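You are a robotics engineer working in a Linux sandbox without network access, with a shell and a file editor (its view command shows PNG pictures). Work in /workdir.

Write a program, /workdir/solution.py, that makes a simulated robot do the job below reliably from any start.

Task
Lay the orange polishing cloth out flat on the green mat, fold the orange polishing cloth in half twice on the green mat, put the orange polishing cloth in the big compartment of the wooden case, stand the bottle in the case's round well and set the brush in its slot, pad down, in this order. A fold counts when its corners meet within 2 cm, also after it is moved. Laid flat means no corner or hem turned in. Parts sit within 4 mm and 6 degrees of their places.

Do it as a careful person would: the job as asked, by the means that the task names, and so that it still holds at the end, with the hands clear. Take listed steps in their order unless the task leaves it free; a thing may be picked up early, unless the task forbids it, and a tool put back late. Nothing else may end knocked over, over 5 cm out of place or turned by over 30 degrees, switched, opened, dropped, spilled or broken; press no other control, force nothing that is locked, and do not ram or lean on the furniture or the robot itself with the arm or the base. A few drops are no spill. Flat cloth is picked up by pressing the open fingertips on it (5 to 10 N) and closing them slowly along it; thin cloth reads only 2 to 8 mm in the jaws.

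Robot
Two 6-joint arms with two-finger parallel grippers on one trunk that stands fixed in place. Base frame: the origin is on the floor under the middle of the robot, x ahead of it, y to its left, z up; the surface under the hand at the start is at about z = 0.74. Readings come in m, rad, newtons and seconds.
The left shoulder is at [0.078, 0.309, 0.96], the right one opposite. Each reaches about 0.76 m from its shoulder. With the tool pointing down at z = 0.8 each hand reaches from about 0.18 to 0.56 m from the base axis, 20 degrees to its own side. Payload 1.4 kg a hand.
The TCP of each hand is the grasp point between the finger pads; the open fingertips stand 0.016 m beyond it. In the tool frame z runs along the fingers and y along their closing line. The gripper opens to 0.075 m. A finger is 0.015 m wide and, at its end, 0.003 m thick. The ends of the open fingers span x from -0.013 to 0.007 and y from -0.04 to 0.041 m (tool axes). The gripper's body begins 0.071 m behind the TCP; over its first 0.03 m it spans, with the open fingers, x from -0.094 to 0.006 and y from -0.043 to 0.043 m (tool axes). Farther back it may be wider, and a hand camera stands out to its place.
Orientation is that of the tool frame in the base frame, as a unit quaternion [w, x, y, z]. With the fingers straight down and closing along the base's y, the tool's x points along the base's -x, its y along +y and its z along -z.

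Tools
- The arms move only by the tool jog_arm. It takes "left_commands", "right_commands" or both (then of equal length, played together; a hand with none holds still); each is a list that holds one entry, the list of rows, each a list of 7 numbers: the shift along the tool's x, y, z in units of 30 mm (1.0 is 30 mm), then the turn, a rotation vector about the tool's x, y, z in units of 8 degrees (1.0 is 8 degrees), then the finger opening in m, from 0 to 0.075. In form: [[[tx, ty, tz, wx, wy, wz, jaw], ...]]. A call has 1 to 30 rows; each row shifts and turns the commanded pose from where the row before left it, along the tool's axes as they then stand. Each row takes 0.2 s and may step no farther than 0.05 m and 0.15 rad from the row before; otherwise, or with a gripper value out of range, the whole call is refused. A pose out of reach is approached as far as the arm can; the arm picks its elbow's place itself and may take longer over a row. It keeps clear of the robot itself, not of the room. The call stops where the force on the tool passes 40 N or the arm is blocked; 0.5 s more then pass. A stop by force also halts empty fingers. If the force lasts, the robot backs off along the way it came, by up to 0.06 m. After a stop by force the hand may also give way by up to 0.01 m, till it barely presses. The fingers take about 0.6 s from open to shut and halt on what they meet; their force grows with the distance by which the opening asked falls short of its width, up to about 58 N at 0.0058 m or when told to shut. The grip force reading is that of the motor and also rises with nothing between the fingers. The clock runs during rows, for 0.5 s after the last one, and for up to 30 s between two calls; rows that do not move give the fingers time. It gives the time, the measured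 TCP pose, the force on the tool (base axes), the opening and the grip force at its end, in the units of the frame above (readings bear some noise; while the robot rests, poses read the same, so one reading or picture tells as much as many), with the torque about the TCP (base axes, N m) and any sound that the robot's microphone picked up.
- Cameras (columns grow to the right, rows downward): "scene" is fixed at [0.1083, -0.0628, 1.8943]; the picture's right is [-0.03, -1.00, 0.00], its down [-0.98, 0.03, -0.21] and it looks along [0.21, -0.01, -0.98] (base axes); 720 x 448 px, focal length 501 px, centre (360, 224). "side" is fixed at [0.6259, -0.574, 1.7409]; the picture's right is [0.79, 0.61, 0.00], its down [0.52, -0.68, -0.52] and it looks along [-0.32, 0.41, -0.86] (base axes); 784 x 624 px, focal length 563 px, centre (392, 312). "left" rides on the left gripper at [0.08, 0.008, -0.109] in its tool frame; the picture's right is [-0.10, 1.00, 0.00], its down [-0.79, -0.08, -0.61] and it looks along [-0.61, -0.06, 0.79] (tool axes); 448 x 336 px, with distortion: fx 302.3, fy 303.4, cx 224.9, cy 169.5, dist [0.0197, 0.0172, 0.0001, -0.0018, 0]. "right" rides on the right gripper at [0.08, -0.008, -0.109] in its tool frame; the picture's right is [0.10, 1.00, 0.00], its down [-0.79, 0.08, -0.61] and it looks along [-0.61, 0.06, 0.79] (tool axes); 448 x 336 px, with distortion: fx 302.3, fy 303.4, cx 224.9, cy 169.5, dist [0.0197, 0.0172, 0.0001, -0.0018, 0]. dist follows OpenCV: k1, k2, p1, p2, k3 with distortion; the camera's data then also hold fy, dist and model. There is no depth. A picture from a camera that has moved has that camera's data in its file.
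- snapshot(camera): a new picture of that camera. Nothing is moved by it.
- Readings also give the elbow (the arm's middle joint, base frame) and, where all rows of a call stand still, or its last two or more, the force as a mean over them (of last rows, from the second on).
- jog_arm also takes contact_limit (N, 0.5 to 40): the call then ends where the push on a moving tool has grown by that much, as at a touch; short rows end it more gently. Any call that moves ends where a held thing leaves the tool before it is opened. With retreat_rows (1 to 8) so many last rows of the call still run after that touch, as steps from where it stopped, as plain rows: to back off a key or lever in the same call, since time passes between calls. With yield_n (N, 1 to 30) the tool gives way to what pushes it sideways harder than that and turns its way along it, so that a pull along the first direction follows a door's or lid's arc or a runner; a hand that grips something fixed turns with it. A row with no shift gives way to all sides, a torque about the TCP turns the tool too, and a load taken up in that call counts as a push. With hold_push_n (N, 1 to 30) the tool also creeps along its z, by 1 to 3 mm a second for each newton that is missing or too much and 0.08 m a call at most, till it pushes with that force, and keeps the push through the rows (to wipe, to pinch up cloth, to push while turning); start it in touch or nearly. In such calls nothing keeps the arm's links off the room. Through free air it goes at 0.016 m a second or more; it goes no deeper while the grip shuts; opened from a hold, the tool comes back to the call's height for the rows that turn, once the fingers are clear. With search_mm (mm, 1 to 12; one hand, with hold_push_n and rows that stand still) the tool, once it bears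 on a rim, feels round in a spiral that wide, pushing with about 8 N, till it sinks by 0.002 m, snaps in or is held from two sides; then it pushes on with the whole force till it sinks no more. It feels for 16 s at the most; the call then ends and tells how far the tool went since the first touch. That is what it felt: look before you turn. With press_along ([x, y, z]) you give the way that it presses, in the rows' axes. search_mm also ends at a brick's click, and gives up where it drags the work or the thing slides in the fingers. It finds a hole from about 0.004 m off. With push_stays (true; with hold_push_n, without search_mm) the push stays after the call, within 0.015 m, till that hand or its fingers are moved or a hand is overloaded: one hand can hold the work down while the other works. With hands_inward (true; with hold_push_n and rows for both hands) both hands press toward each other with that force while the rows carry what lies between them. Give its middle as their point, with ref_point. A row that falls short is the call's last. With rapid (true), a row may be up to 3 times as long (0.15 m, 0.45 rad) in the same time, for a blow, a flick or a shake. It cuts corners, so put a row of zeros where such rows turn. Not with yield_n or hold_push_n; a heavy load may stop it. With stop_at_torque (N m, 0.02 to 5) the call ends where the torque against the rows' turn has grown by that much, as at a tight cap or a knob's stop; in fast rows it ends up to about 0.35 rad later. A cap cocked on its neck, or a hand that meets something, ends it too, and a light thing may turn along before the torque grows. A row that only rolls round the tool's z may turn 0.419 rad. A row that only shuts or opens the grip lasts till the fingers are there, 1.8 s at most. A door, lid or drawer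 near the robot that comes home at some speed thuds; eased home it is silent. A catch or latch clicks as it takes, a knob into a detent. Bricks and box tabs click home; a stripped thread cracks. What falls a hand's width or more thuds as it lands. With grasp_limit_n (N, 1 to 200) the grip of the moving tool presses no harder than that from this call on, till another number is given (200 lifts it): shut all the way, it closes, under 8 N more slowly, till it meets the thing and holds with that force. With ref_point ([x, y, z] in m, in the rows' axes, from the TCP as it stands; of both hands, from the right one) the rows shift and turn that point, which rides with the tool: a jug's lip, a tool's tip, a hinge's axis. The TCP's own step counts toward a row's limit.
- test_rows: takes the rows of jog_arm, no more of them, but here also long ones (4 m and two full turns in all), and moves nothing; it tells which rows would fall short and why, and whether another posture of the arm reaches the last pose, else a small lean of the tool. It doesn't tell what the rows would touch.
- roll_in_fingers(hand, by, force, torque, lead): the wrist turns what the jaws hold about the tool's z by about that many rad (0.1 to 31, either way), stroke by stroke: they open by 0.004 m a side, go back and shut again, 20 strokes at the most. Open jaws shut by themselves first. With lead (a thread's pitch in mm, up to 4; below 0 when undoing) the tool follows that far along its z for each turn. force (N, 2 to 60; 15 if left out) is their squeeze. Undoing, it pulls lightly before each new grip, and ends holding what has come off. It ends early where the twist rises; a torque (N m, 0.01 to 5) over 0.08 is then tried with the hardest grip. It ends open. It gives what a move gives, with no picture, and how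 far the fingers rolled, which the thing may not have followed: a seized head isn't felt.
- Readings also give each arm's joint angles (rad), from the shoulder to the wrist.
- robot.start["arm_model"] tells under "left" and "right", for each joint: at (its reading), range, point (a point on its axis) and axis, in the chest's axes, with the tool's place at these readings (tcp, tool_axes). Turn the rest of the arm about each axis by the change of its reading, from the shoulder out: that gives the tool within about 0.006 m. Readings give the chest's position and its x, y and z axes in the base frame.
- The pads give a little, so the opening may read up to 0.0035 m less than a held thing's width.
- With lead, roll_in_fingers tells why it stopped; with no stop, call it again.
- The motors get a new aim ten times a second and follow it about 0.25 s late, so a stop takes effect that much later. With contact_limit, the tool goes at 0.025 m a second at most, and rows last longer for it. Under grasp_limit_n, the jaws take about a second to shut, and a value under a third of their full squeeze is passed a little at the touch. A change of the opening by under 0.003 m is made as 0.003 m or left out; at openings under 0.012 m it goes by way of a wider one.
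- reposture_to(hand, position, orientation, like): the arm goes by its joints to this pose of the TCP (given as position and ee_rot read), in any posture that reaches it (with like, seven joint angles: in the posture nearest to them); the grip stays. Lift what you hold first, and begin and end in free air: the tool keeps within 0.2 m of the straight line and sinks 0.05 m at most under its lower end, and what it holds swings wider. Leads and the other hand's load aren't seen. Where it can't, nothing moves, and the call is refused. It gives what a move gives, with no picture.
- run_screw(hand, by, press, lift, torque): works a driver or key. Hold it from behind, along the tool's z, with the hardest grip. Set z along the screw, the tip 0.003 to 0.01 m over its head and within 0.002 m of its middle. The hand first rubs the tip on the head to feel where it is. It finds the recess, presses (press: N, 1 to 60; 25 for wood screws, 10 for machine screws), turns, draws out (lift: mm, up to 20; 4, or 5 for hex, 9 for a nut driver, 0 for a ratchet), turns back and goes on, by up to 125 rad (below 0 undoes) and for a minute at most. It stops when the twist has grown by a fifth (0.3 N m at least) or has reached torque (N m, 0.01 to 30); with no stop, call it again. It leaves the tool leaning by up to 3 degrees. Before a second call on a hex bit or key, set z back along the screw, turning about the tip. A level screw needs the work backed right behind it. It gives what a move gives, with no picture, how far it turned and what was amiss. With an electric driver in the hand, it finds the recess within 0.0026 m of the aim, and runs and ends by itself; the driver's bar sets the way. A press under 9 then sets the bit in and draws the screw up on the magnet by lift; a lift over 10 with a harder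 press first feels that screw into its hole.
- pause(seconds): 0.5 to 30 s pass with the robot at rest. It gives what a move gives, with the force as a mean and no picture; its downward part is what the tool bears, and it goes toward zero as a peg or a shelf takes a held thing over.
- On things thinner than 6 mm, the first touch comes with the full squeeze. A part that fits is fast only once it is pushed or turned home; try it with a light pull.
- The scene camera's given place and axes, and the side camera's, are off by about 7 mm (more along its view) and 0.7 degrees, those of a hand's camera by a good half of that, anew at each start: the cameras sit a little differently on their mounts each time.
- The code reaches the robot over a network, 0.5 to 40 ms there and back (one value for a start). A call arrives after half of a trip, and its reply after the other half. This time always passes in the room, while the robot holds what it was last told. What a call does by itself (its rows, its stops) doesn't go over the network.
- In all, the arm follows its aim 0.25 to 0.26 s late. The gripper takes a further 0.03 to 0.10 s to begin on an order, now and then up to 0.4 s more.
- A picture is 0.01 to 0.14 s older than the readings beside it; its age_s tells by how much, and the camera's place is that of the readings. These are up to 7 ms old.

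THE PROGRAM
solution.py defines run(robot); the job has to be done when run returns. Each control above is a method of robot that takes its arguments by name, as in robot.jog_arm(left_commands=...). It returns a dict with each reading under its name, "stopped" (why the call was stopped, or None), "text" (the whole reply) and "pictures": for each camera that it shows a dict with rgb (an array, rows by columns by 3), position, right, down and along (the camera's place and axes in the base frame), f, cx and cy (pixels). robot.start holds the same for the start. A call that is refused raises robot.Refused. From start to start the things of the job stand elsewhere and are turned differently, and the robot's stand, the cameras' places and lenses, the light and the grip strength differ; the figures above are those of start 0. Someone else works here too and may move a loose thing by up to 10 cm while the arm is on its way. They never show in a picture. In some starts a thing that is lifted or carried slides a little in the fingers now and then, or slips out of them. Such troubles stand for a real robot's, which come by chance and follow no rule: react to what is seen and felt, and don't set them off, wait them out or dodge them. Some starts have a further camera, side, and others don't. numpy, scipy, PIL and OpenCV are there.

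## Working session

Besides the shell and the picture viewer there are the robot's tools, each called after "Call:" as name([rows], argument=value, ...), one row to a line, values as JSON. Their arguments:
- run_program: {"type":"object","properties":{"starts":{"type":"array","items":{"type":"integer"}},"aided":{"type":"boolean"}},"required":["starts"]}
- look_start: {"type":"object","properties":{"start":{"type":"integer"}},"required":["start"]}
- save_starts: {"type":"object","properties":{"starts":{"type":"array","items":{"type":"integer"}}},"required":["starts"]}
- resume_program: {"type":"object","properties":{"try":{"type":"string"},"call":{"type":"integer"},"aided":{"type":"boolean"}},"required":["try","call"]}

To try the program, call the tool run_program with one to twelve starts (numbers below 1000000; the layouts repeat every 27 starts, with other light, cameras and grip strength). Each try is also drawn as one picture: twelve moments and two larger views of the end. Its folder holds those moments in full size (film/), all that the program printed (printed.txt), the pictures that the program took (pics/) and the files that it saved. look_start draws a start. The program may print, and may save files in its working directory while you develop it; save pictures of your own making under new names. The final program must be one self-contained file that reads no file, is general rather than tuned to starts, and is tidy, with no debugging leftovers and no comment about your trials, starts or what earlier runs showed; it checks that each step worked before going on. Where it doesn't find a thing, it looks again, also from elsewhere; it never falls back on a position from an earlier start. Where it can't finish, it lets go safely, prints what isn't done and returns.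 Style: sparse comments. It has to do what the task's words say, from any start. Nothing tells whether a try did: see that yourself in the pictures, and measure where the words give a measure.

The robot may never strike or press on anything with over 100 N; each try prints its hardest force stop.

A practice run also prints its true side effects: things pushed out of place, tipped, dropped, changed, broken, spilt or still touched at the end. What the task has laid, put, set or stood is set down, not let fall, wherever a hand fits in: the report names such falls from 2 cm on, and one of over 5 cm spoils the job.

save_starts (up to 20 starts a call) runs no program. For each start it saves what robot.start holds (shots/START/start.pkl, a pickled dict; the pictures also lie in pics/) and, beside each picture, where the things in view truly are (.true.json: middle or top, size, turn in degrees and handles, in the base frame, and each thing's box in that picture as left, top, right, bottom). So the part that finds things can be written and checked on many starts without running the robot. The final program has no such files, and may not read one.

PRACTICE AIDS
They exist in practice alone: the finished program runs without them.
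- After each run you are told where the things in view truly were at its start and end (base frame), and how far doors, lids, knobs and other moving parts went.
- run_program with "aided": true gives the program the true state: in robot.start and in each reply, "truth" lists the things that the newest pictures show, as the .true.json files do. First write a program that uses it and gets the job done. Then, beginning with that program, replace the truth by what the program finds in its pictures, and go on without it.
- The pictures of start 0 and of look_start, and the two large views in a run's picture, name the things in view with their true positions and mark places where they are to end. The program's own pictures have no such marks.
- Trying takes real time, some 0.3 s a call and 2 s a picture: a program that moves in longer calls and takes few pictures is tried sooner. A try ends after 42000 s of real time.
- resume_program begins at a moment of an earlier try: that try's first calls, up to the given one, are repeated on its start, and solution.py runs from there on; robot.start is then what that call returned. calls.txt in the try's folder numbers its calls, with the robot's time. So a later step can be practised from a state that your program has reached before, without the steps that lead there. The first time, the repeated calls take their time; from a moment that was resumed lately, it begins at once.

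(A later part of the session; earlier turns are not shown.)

```bash
cd /workdir && ls && ls src tools | head -120 && wc src/*.py | tail -80
```

```text
pics
runs
shots
solution.py
src
src_bak_060
src_bak_108
src_bak_127
src_bak_128
start0
tools
view
src:
a_core.py
b_hands.py
c_see.py
d_spread.py
dev.py
e_fold.py
exp1.py
exp10.py
exp11.py
exp12.py
exp13.py
exp14.py
exp15.py
exp16.py
exp17.py
exp18.py
exp19.py
exp2.py
exp20.py
exp21.py
exp22.py
exp23.py
exp24.py
exp25.py
exp26.py
exp27.py
exp28.py
exp29.py
exp3.py
exp30.py
exp31.py
exp32.py
exp33.py
exp34.py
exp35.py
exp36.py
exp37.py
exp38.py
exp4.py
exp40.py
exp41.py
exp42.py
exp43.py
exp44.py
exp45.py
exp46.py
exp47.py
exp48.py
exp49.py
exp5.py
exp50.py
exp51.py
exp52.py
exp53.py
exp54.py
exp55.py
exp56.py
exp57.py
exp58.py
exp59.py
exp6.py
exp7.py
exp8.py
exp9.py
exp_cal.py
f_things.py
full.py
g_stow.py
h_run.py
k.py
kin0.py
old_fold.py
x_util.py

tools:
both.sh
build.py
calfit.py
calfit2.py
calfit3.py
calfit4.py
caseortho.py
cl.py
coarse.py
col.py
colfit.py
crop.py
down.txt
drawshape.py
dry.py
dry0.py
dry2.py
dry3.py
ed.py
fittest.py
flat.txt
fp.py
kp.py
last.sh
lib.py
mid.py
near.py
off.py
ortho.py
over.py
overview.py
poses.py
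raw.py
ridge.txt
seq.py
shapefit.py
side.py
square.txt
strip.txt
sum.sh
t1.py
t2.py
t3.py
t4.py
   605   3408  26471 src/a_core.py
   193   1263   9072 src/b_hands.py
   128    832   6806 src/c_see.py
   313   1837  14016 src/d_spread.py
    95    611   5616 src/dev.py
   314   2344  17237 src/e_fold.py
    47    275   2406 src/exp1.py
    36    220   1694 src/exp10.py
    16     91    656 src/exp11.py
    21    102    777 src/exp12.py
    22    134   1000 src/exp13.py
     4     10     95 src/exp14.py
    15     86    722 src/exp15.py
    21    116    864 src/exp16.py
    29    196   1498 src/exp17.py
    18    127   1053 src/exp18.py
     5     10     98 src/exp19.py
    19    153   1265 src/exp2.py
    19    172   1192 src/exp20.py
    30    229   1693 src/exp21.py
    27    114   1048 src/exp22.py
    21    136    988 src/exp23.py
    21    153   1094 src/exp24.py
    40    291   2031 src/exp25.py
    46    326   2328 src/exp26.py
    66    549   3910 src/exp27.py
    49    386   2757 src/exp28.py
    28    212   1538 src/exp29.py
    60    359   2792 src/exp3.py
    33    248   1815 src/exp30.py
    57    495   3398 src/exp31.py
    51    476   3294 src/exp32.py
    11     44    434 src/exp33.py
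    23    135    948 src/exp34.py
    34    251   1616 src/exp35.py
    27    192   1177 src/exp36.py
    47    370   2476 src/exp37.py
    72    581   4098 src/exp38.py
    37    261   1725 src/exp4.py
    16     65    641 src/exp40.py
    18    139    939 src/exp41.py
    30    205   1441 src/exp42.py
    31    251   1677 src/exp43.py
    10     26    242 src/exp44.py
    36    255   1914 src/exp45.py
    21    171   1195 src/exp46.py
    21    188   1289 src/exp47.py
    20    119    889 src/exp48.py
     8     38    290 src/exp49.py
    25    212   1467 src/exp5.py
    38    338   2334 src/exp50.py
    19    138   1046 src/exp51.py
    32    282   2062 src/exp52.py
    12     66    511 src/exp53.py
    36    327   2281 src/exp54.py
    10     37    313 src/exp55.py
    64    473   3661 src/exp56.py
    20     87    802 src/exp57.py
    39    268   2073 src/exp58.py
    25    165   1305 src/exp59.py
    36    231   1611 src/exp6.py
    28    235   1553 src/exp7.py
     5     15    164 src/exp8.py
    50    421   3015 src/exp9.py
    49    142   2632 src/exp_cal.py
   191   1199   9456 src/f_things.py
     4      8     76 src/full.py
   237   1312  10119 src/g_stow.py
    32    104    899 src/h_run.py
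    31     67   1383 src/k.py
    45    113   2031 src/kin0.py
   167   1114   7868 src/old_fold.py
    54    336   2566 src/x_util.py
  4160  26942 205443 total
```

```bash
cd /workdir && cat src/e_fold.py
```

```text
# ---------------------------------------------------------------- folding and packing the cloth

BRINK = (-0.04, 0.07), (-0.015, 0.04), (0.03, 0.028)
HT, TURN, SKEW = 0.4, 0.45, 0.3  # DEV
INSET, PUSH = 0.014, 7.0
GL, EL, GUIDE, H, HL, SPAN, TR, SLOPE, TURNL, TURNR = 0.074, 0.05, 0.075, 0.06, 0.035, 0.06, 0.7, 0.3, 0.1, 0.1  # DEV
GP, LE2, LE3 = 0.036, 1.0, 0.7  # DEV
IL, TL, G1, CL, SK, SR, CX = 0.011, 0.35, 0.046, 0.55, -0.4, 0, 0.008  # DEV


def unmoved(view, shape):
    """Whether a hand's camera still finds the cloth where the survey did."""
    cloth, bare = (view.sample(mask, shape.grid.points(0.004)) > 0.5 for mask in cloth_pixels(view))
    depth = ndi.distance_transform_edt(shape.mask) - ndi.distance_transform_edt(~shape.mask)
    depth *= shape.grid.step
    steep = np.linalg.norm(shape.grid.xy - view.pos[:2], axis=-1) < 1.6 * (view.pos[2] - TABLE)
    wrong = steep & (bare & (depth > 0.012) | cloth & (depth < -0.015) & (depth > -0.035))
    if wrong.sum() * shape.grid.step ** 2 > 1e-4: print('   unmoved', int(wrong.sum() * shape.grid.step ** 2 * 1e6)); _moved.append((view.__dict__, shape.mask, shape.grid.origin)); pickle.dump(_moved, open('moved.pkl', 'wb'))  # DEV
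    return wrong.sum() * shape.grid.step ** 2 < 0.0005


def pinch_middle(rig, places, gap, ease):
    if not pinch(rig, places, gap, PUSH, ease=ease):
        iron(rig, places, min(gap + 0.004, OPEN))
        raise Setback("the pinch missed the cloth")


def fold_once(rig, shape):
    """Both hands lift the cloth by its middle line, give it a quarter turn and lay one half on the other."""
    mat, places, beside = rig.mat, {}, rig.home(rig.right)
    corners = shape.box()[0]
    hems = {side: (corners[1, side] + corners[-1, side]) / 2 for side in (1, -1)}
    centre, across = (hems[1] + hems[-1]) / 2, unit(hems[1] - hems[-1])
    yaw = heading(across) - np.pi / 2
    for arm, inset, least in ((rig.left, IL, TL), (rig.right, 0.028, 0.0)):
        xy = rim(shape, centre, arm.sign * across) - arm.sign * inset * across
        tools = (pinch_tool(rig, arm, xy, yaw - np.pi / 2, slack, least, beside, [0]) for slack in (0.3, 0.5))
        R = next((R for R in tools if R is not None), None)
        must(R is not None, "the cloth is out of reach")
        print('   tool %s %.2f %.2f' % (arm.side, facing(R), np.arccos(-R[2, 2])))  # DEV
        places[arm], arm.body, beside = (xy, R), wrap(yaw - facing(R)), tipped(xy, 0, R)
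    must(hover(rig, places, GAP) and all(unmoved(rig.look(arm), shape) for arm in places), "the cloth has been moved")
    pinch_middle(rig, places, G1, G1 - 0.027)
    shot(rig, rig.left, 'g'); shot(rig, rig.right, 'g'); say(rig, 'pinched1')  # DEV
    span, (x, y) = between(rig) + 0.006, mat.local((tip(rig.left) + tip(rig.right)) / 2)

    def held_at(arm, x, height):
        xy = mat.point(x, y + arm.sign * span / 2)
        poses = [tipped(xy, height, rot([0, lean, 0]) @ rot([0, 0, mat.yaw - yaw]) @ places[arm][1])
                 for lean in np.arange(0, 0.6, 0.03)]
        pose = next((pose for pose in poses if clear(rig, pose)), poses[0])
        turns = (tipped(xy, height, rot([0, 0, turn]) @ pose[1]) for turn in np.arange(0, 0.8, 0.03))
        return next((pose for pose in turns if arm.margin(pose) > 0.05), pose)

    def go(*path, **options):
        must(rig.move({arm: [held_at(arm, *stop) for stop in path] for arm in rig.arms}, **options))

    end = np.clip(0.54 - mat.centre[0], -0.025, 0.03)
    go((x, 0.06), (x, 0.145), speed=0.1)
    go(*np.linspace((x, 0.145), (rig.edge - 0.045, 0.145), 7)[1:], rest=2)
    shot(rig, 'side' if 'side' in rig.fixed else 'scene', 'g'); say(rig, 'hang1')  # DEV
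    go(*[(rig.edge + s, height) for s, height in BRINK], (end - 0.06, 0.025), (end - 0.02, 0.02), (end, 0.008),
       speed=0.12, rest=1)
    shot(rig, rig.left, 'g'); say(rig, 'down1')  # DEV
    unclasp(rig, rig.arms, 0.02)
    go((end + 0.035, 0.01), (end + 0.04, 0.05), speed=0.08)


def slide(rig, paths, push=3.0):
    """Both hands set their shut fingertips on the cloth and turn and shift it, each by its (from, to)."""
    (a0, a1), (b0, b1) = (paths[arm] for arm in rig.arms)
    turn = wrap(heading(a1 - b1) - heading(a0 - b0))
    count = 2 + int(1.1 * max(norm(a1 - a0), norm(b1 - b0)) / 0.012)
    places = {arm: [] for arm in rig.arms}
    for t, arm in product(np.r_[0, np.linspace(0, 1, count), 1], rig.arms):
        half = np.interp(t, (0, 1), (norm(a0 - b0), norm(a1 - b1))) / 2 * way(heading(a0 - b0) + t * turn)
        xy = (a0 + b0 + t * (a1 + b1 - a0 - b0)) / 2 + arm.sign * half
        yaw = arm.bearing(paths[arm][1]) + (t - 0.5) * turn
        places[arm].append((xy, reach(rig, arm, xy, 0.005, yaw, 0.3, SKEW)[1]))
    must(rig.swing({arm: tipped(own[0][0], 0.05, own[0][1]) for arm, own in places.items()}, jaw=0))
    must(rig.move({arm: tipped(own[0][0], 0.008, own[0][1]) for arm, own in places.items()}, speed=0.12))
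    rig.send({arm: [(arm.pressing(tipped(xy, 0.002, R), push), 0) for xy, R in own] for arm, own in places.items()})
    rig.move({arm: tipped(tip(arm), 0.04, arm.aim[1]) for arm in places}, speed=0.12)


def strip_goal(rig):
    return rig.mat.point(*np.clip(rig.mat.local([0.47, -0.07]), (-0.012, -0.03), (0.005, 0.06)))


def turn_strip(rig, shape):
    """Lays the strip lengthwise, its hems to the left. The right hand rides on the corners that go first."""
    corners, ahead = shape.box()[0], rig.mat.R[:2, 0]
    crosswise = norm(corners[1, 1] - corners[1, -1]) > norm(corners[1, 1] - corners[-1, 1])
    far_hem, far_crease, near_crease, near_hem = np.roll(list(corners.values())[::-1], 1 + crosswise, 0)
    along = unit(far_hem + far_crease - near_hem - near_crease)
    before, after = (rot([0, 0, heading(u)])[:2, :2] for u in (along, ahead))
    far, near = np.array([-0.022, 0]), np.array([0.022, 0.038])
    slide(rig, {arm: (end + before @ spot, strip_goal(rig) + after @ (spot + [arm.sign * (SIDE / 2 + 0.004), 0]))
                for arm, end, spot in ((rig.left, (far_hem + far_crease) / 2, far),
                                       (rig.right, (near_hem + near_crease) / 2, near))})


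def rim(shape, centre, outward):
    """The middle of the outline's side that faces this way."""
    d = shape.ring - centre
    far = (d @ outward)[(np.abs(cross(d, outward)) < 0.03) & (d @ outward > 0.03)]
    must(len(far), "the cloth has been moved")
    return centre + np.median(far) * outward


def raise_ridge(rig, hem, crease, yaw):
    """Gets both layers of the strip's middle line into both hands. A pinch at the hems would leave the lower layer
    behind, so the left hand only starts an arch there, and shuts on it once the right one has drawn it up."""
    left, right = rig.arms
    places = {left: (hem, left.aim[1]), right: (crease, right.aim[1])}

    def bear(*steps):
        must(rig.send({arm: [(arm.pressing(tipped(xy, 0, R), push), jaw) for push, jaw in own]
                       for (arm, (xy, R)), own in zip(places.items(), steps)}))

    c0 = own(rig); order = np.lexsort((c0[:, 2], c0[:, 0] > hem[0]))  # DEV
    def look(s): shot(rig, left, 'f'); checkpoint(rig); print('  [%d] %-8s' % (rig.robot.n, s), str(mm((own(rig) - c0)[order, :2])).replace(' ', ''), 'w', mm([left.width * 10, right.width * 10]), [mm(tip(a) - [*xy, 0]) for a, (xy, R) in places.items()])  # DEV
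    must(rig.move({arm: [tipped(xy, h, R) for h in (0.03, 0.012)] for arm, (xy, R) in places.items()}, speed=0.12))
    bear([(push, GL) for push in (0, 3, 6, 9)], [(push, GAP) for push in (0, 2, 5, 7)])
    bear([(9, jaw) for jaw in np.linspace(GL, EL, 7)[1:]],
         [(7, jaw) for jaw in np.linspace(GAP, 0.014, 7)[1:]] + [(LIGHT, jaw) for jaw in (0.014, 0.014, 0.014, 0.007, 0)])
    look('begun')  # DEV
    rig.move({arm: tipped(xy, HL, R) for arm, (xy, R) in places.items()}, speed=0.08)
    must(clasps(right), "the pinch missed the cloth")
    if GUIDE != EL:  # DEV
        rig.grip([left], GUIDE, 3)  # DEV
    must(rig.move({right: tipped(crease, H, tool(yaw + np.pi / 2, TR))}, speed=0.08))
    must(rig.move({left: tipped(crease + SPAN * unit(hem - crease), HL, tool(yaw - np.pi / 2, 0.65))}, speed=0.08))
    look('lift'); print('   apart', mm(apart({a: a.aim for a in rig.arms})))  # DEV
    rig.grip([left], 0, 10)
    look('shut')  # DEV
    must(clasps(left), "the left hand missed the arch")


def fold_twice(rig, shape):
    """The left hand gets hold of the middle of the strip, lifts it and lays half on half."""
    left, right = rig.arms
    centre, yaw, _ = shape.misfit(STRIP)
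    ahead, across = way(yaw), way(yaw + np.pi / 2)
    hem, crease = rim(shape, centre, across) - INSET * across, rim(shape, centre, -across) + 0.011 * across
    tilt = next((t for t in np.arange(0.6, 0.3, -0.02) if clear(rig, tipped(hem, 0, tool(yaw - np.pi / 2, t)))), 0.3)
    places = {left: (hem, tool(yaw - np.pi / 2, tilt)), right: (crease, tool(yaw + np.pi / 2, 0.6))}
    must(all(arm.margin(tipped(xy, 0, R)) > 0.02 for arm, (xy, R) in places.items()), "the cloth is out of reach")
    left.jaw, right.jaw = GL, GAP
    must(rig.swing({arm: tipped(xy, 0.04, R) for arm, (xy, R) in places.items()}))
    view = rig.look(left)
    keep(rig, 'f', [view])  # DEV
    must(unmoved(view, shape), "the cloth has been moved")
    hem = rim(Shape([view], Grid(hem, 0.06, 0.0005)), centre, across) - INSET * across
    raise_ridge(rig, hem, crease, yaw)
    unclasp(rig, [right], 0.03)
    p, R = right.aim
    must(rig.move({right: [(p + np.r_[-s * across, rise], R) for s, rise in ((0.03, 0.015), (0.06, 0.06))]}, speed=0.1))
    rig.park(right)
    lead(rig, tip(left)[:2], yaw - np.pi / 2, HT, [(0, 0.08, 0), (0, 0.15, 0)])
    lay_square(rig, HT)


def creased(rig, xy, height, yaw, tilt, lean):
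    """The left hand's pose for a crease along `yaw`, or the nearest one that the arm can take."""
    changes = sorted(product(np.arange(0, 0.45, 0.05), np.arange(-0.4, 0.45, 0.05)), key=norm)
    poses = [tipped(xy, height, tool(yaw, tilt + a, lean + b)) for a, b in changes]
    return next((pose for pose in poses if rig.left.margin(pose) > 0.1), None) or max(poses, key=rig.left.margin)


def lead(rig, origin, yaw, tilt, path, speed=0.1, rest=0):
    """Takes the left hand, a crease along `yaw` in its jaws, through (shift to the left, height, lean)."""
    poses = [creased(rig, origin + s * way(yaw + np.pi / 2), height, yaw, tilt, lean) for s, height, lean in path]
    must(rig.move({rig.left: poses}, speed=speed, rest=rest))


def lay_square(rig, tilt):
    mat = rig.mat
    yaw, y = mat.yaw - np.pi / 2, np.clip(-0.03 - mat.centre[1], -0.06, 0.04)
    brink, end = mat.point(rig.edge, y), mat.point(rig.edge + 0.175, y + 0.025)
    lead(rig, brink, yaw, tilt, [(0.06, 0.15, -0.2), (-0.045, 0.15, -0.45)], speed=0.15, rest=2)
    shot(rig, rig.left, 'f'); say(rig, 'hang2')  # DEV
    lead(rig, brink, yaw, tilt, [(*stop, lean) for stop, lean in zip(BRINK, (-0.5, -0.7, -LE2))] + [(0.09, 0.025, -LE2)])
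    lead(rig, end, yaw + TURN, tilt, [(-0.02, 0.022, -LE2), (0, 0.018, -LE2)], rest=1)
    shot(rig, rig.left, 'f'); checkpoint(rig)  # DEV
    unclasp(rig, [rig.left], 0.022)
    lead(rig, end, yaw + TURN, tilt, [(0.035, 0.03, -LE2), (0.045, 0.07, -0.5)], speed=0.08)


def take_crease(rig, shape):
    """One finger of the left hand bears on the folded cloth while the other wedges under its second crease."""
    arm, stack, gap = rig.left, 0.006, GP
    centre, yaw, _ = shape.misfit(SQUARE)
    yaw = rig.mat.yaw + TURN + wrap(yaw - rig.mat.yaw - TURN, np.pi / 2) - np.pi / 2
    outward = way(yaw + np.pi / 2)
    inner = centre + 0.035 * outward

    def closing(width, tilt, rise=0.0):
        lean = np.arcsin(min(stack / (width + 0.003), 0.55))
        R, toe = tool(yaw, tilt, -lean), np.array([min(0.005, 0.04 * tilt - 0.003), -width / 2, TIP])
        return (at(inner, min(stack, np.sin(lean) * (width + 0.003)) + rise) - R @ toe, R), toe

    def bearing(width, push):
        pose, toe = closing(width, tilt)
        return arm.pressing(pose, push, toe)

    tilt = max(np.arange(0, 0.65, 0.05), key=lambda t: min(0.12, *(arm.margin(closing(w, t)[0]) for w in (gap, 0.006))))
    must(arm.margin(closing(gap, tilt)[0]) > 0.03, "the cloth is out of reach")
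    must(hover(rig, {arm: (inner, tool(yaw, tilt))}, gap))
    view = rig.look(arm)
    must(unmoved(view, shape), "the cloth has been moved")
    inner = rim(Shape([view], Grid(inner, 0.06, 0.0005), height=0.006), centre, outward) - (gap - 0.008) * outward
    must(rig.move({arm: [closing(gap, tilt, rise)[0] for rise in (0.04, 0.006)]}, speed=0.1))
    rig.send({arm: [(bearing(gap, push), gap) for push in (0, 2.5, 5, 5)]
              + [(bearing(width, 5), width) for width in np.arange(gap - 0.004, 0.011, -0.004)]
              + [(bearing(0.006, 5), 0)] * 2})
    shot(rig, arm, 'h'); say(rig, 'shut tilt %.2f' % tilt)  # DEV
    must(arm.width > 0.0021 and clasps(arm), "the left hand missed some of the layers")
    lead(rig, tip(arm)[:2], yaw, tilt, [(-0.005, 0.03, -0.3), (-0.03, 0.08, 0), (-0.06, 0.125, 0), (-0.06, 0.17, 0)])
    return tilt


def pack(rig, shape):
    """The cloth hangs flat from the upright hand; its tail is drawn over the bay's wall to keep all layers taut."""
    tilt = take_crease(rig, shape)
    bay, yaw = rig.case.point(BAY), heading(rig.case.R[:, 1]) - np.pi / 2
    lead(rig, bay, yaw, tilt, [(0.11, 0.17, 0), (0.11, 0.13, 0)], speed=0.15, rest=2)
    shot(rig, rig.left, 'h'); checkpoint(rig)  # DEV
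    lead(rig, bay, yaw, tilt, [(0.075, 0.105, 0.1), (0.03, 0.075, 0.4), (-0.005, 0.05, 0.7), (-0.03, 0.03, LE3),
                               (-0.046, 0.022, LE3)], rest=1)
    unclasp(rig, [rig.left], 0.018)
    lead(rig, bay, yaw, tilt, [(-0.058, 0.03, LE3), (-0.078, 0.052, LE3), (-0.078, 0.1, 0.5)], speed=0.08)


def on_case(rig):
    """The cloth in or on the case, whose wood is of its hue but darker."""
    rig.left.jaw = OPEN
    view = inspect(rig, rig.left, at(rig.case.point(BAY), FLOOR), 0.24)
    keep(rig, 'bay', [view])  # DEV
    return Shape([view], Grid(rig.case.point((0, 0)), 0.24, 0.001), height=FLOOR + 0.004, dimmest=-0.55)


def is_packed(rig):
    shape = on_case(rig)
    if shape.area > 0.001: print('   bay', spreadof(rig), mm(shape.misfit(SQUARE)[2]), mm(np.ptp(shape.ring, axis=0)), mm(np.abs([rig.case.local(xy) - BAY for xy in shape.ring]).max(0)))  # DEV
    return shape.fits(SQUARE, 0.014) and max(np.abs(rig.case.local(xy) - BAY).max() for xy in shape.ring) < 0.083


def fetch(rig):
    """Takes hold of the cloth if it lies in the case or on top of it."""
    arm = rig.left
    for _ in range(3):
        rig.park()
        on_table = survey(rig).area
        shape = on_case(rig)
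        local = np.abs((shape.grid.xy - rig.case.point(BAY)) @ rig.case.R[:2, :2]).max(-1)
        depth = ndi.distance_transform_edt(shape.mask) * shape.grid.step
        in_bay = depth * (local < 0.045)
        if in_bay.max() > 0.02:
            depth, floor = in_bay, FLOOR
        elif on_table < 0.003 and depth.max() > 0.015:
            floor = RIM
        else:
            return False
        xy = shape.grid.xy.reshape(-1, 2)[np.argmax(depth)]
        R = reach(rig, arm, xy, floor, arm.bearing(xy), 0.1)[1]
        rig.swing({arm: tipped(xy, 0.09, R)}, jaw=GAP)
        if pinch(rig, {arm: (xy, R)}, GAP, 6.0, floor + 0.003):
            arm.body = 0.0
            carry(rig, {arm: [[*xy, 0.28, facing(R)]]})
            return True
        release(rig, [arm])
    return False


def advance(rig, step, shape, size):
    """Tries the step, and again if the cloth is left as it was; returns the outline that comes of it."""
    for _ in range(3):
        try:
            step(rig, shape)
            done = True
        except Setback as setback:
            print('  setback', step.__name__, setback)  # DEV
            must(not any(arm.holding for arm in rig.arms), setback)
            done = False
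        release(rig, rig.arms)
        shape = survey(rig)
        say(rig, step.__name__ + ' %s' % (mm([shape.misfit(z)[2] for z in (FLAT, STRIP, SQUARE)]) if shape.area > 0.001 else None))  # DEV
        if shape.area > 0.001: print('   spread', spreadof(rig), 'extents', mm(cv2.minAreaRect(shape.ring.astype(np.float32))[1]), 'yaw %.2f' % shape.misfit(size)[1])  # DEV
        if done or not shape.fits(size, 0.007 if size == FLAT else 0.012):
            break
    return shape


def fold_and_pack(rig):
    for _ in range(10):
        try:
            shape = advance(rig, fold_once, spread(rig), FLAT)
            must(shape.fits(STRIP, 0.011), "the first fold is askew")
            shape = advance(rig, fold_twice, shape, STRIP)
            must(shape.fits(SQUARE, 0.016), "the second fold is askew")
            shape = advance(rig, tidy, shape, SQUARE)
            must(shape.fits(SQUARE, 0.009), "the second fold is askew")
            locate_case(rig)
            advance(rig, pack, shape, SQUARE)
            must(is_packed(rig), "the cloth does not lie folded in the case")
            return
        except Setback as setback:
            print("Spreading the cloth anew:", setback)
        if not any(arm.holding for arm in rig.arms):
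            fetch(rig)
    raise Failed("the cloth would not stay folded")
```

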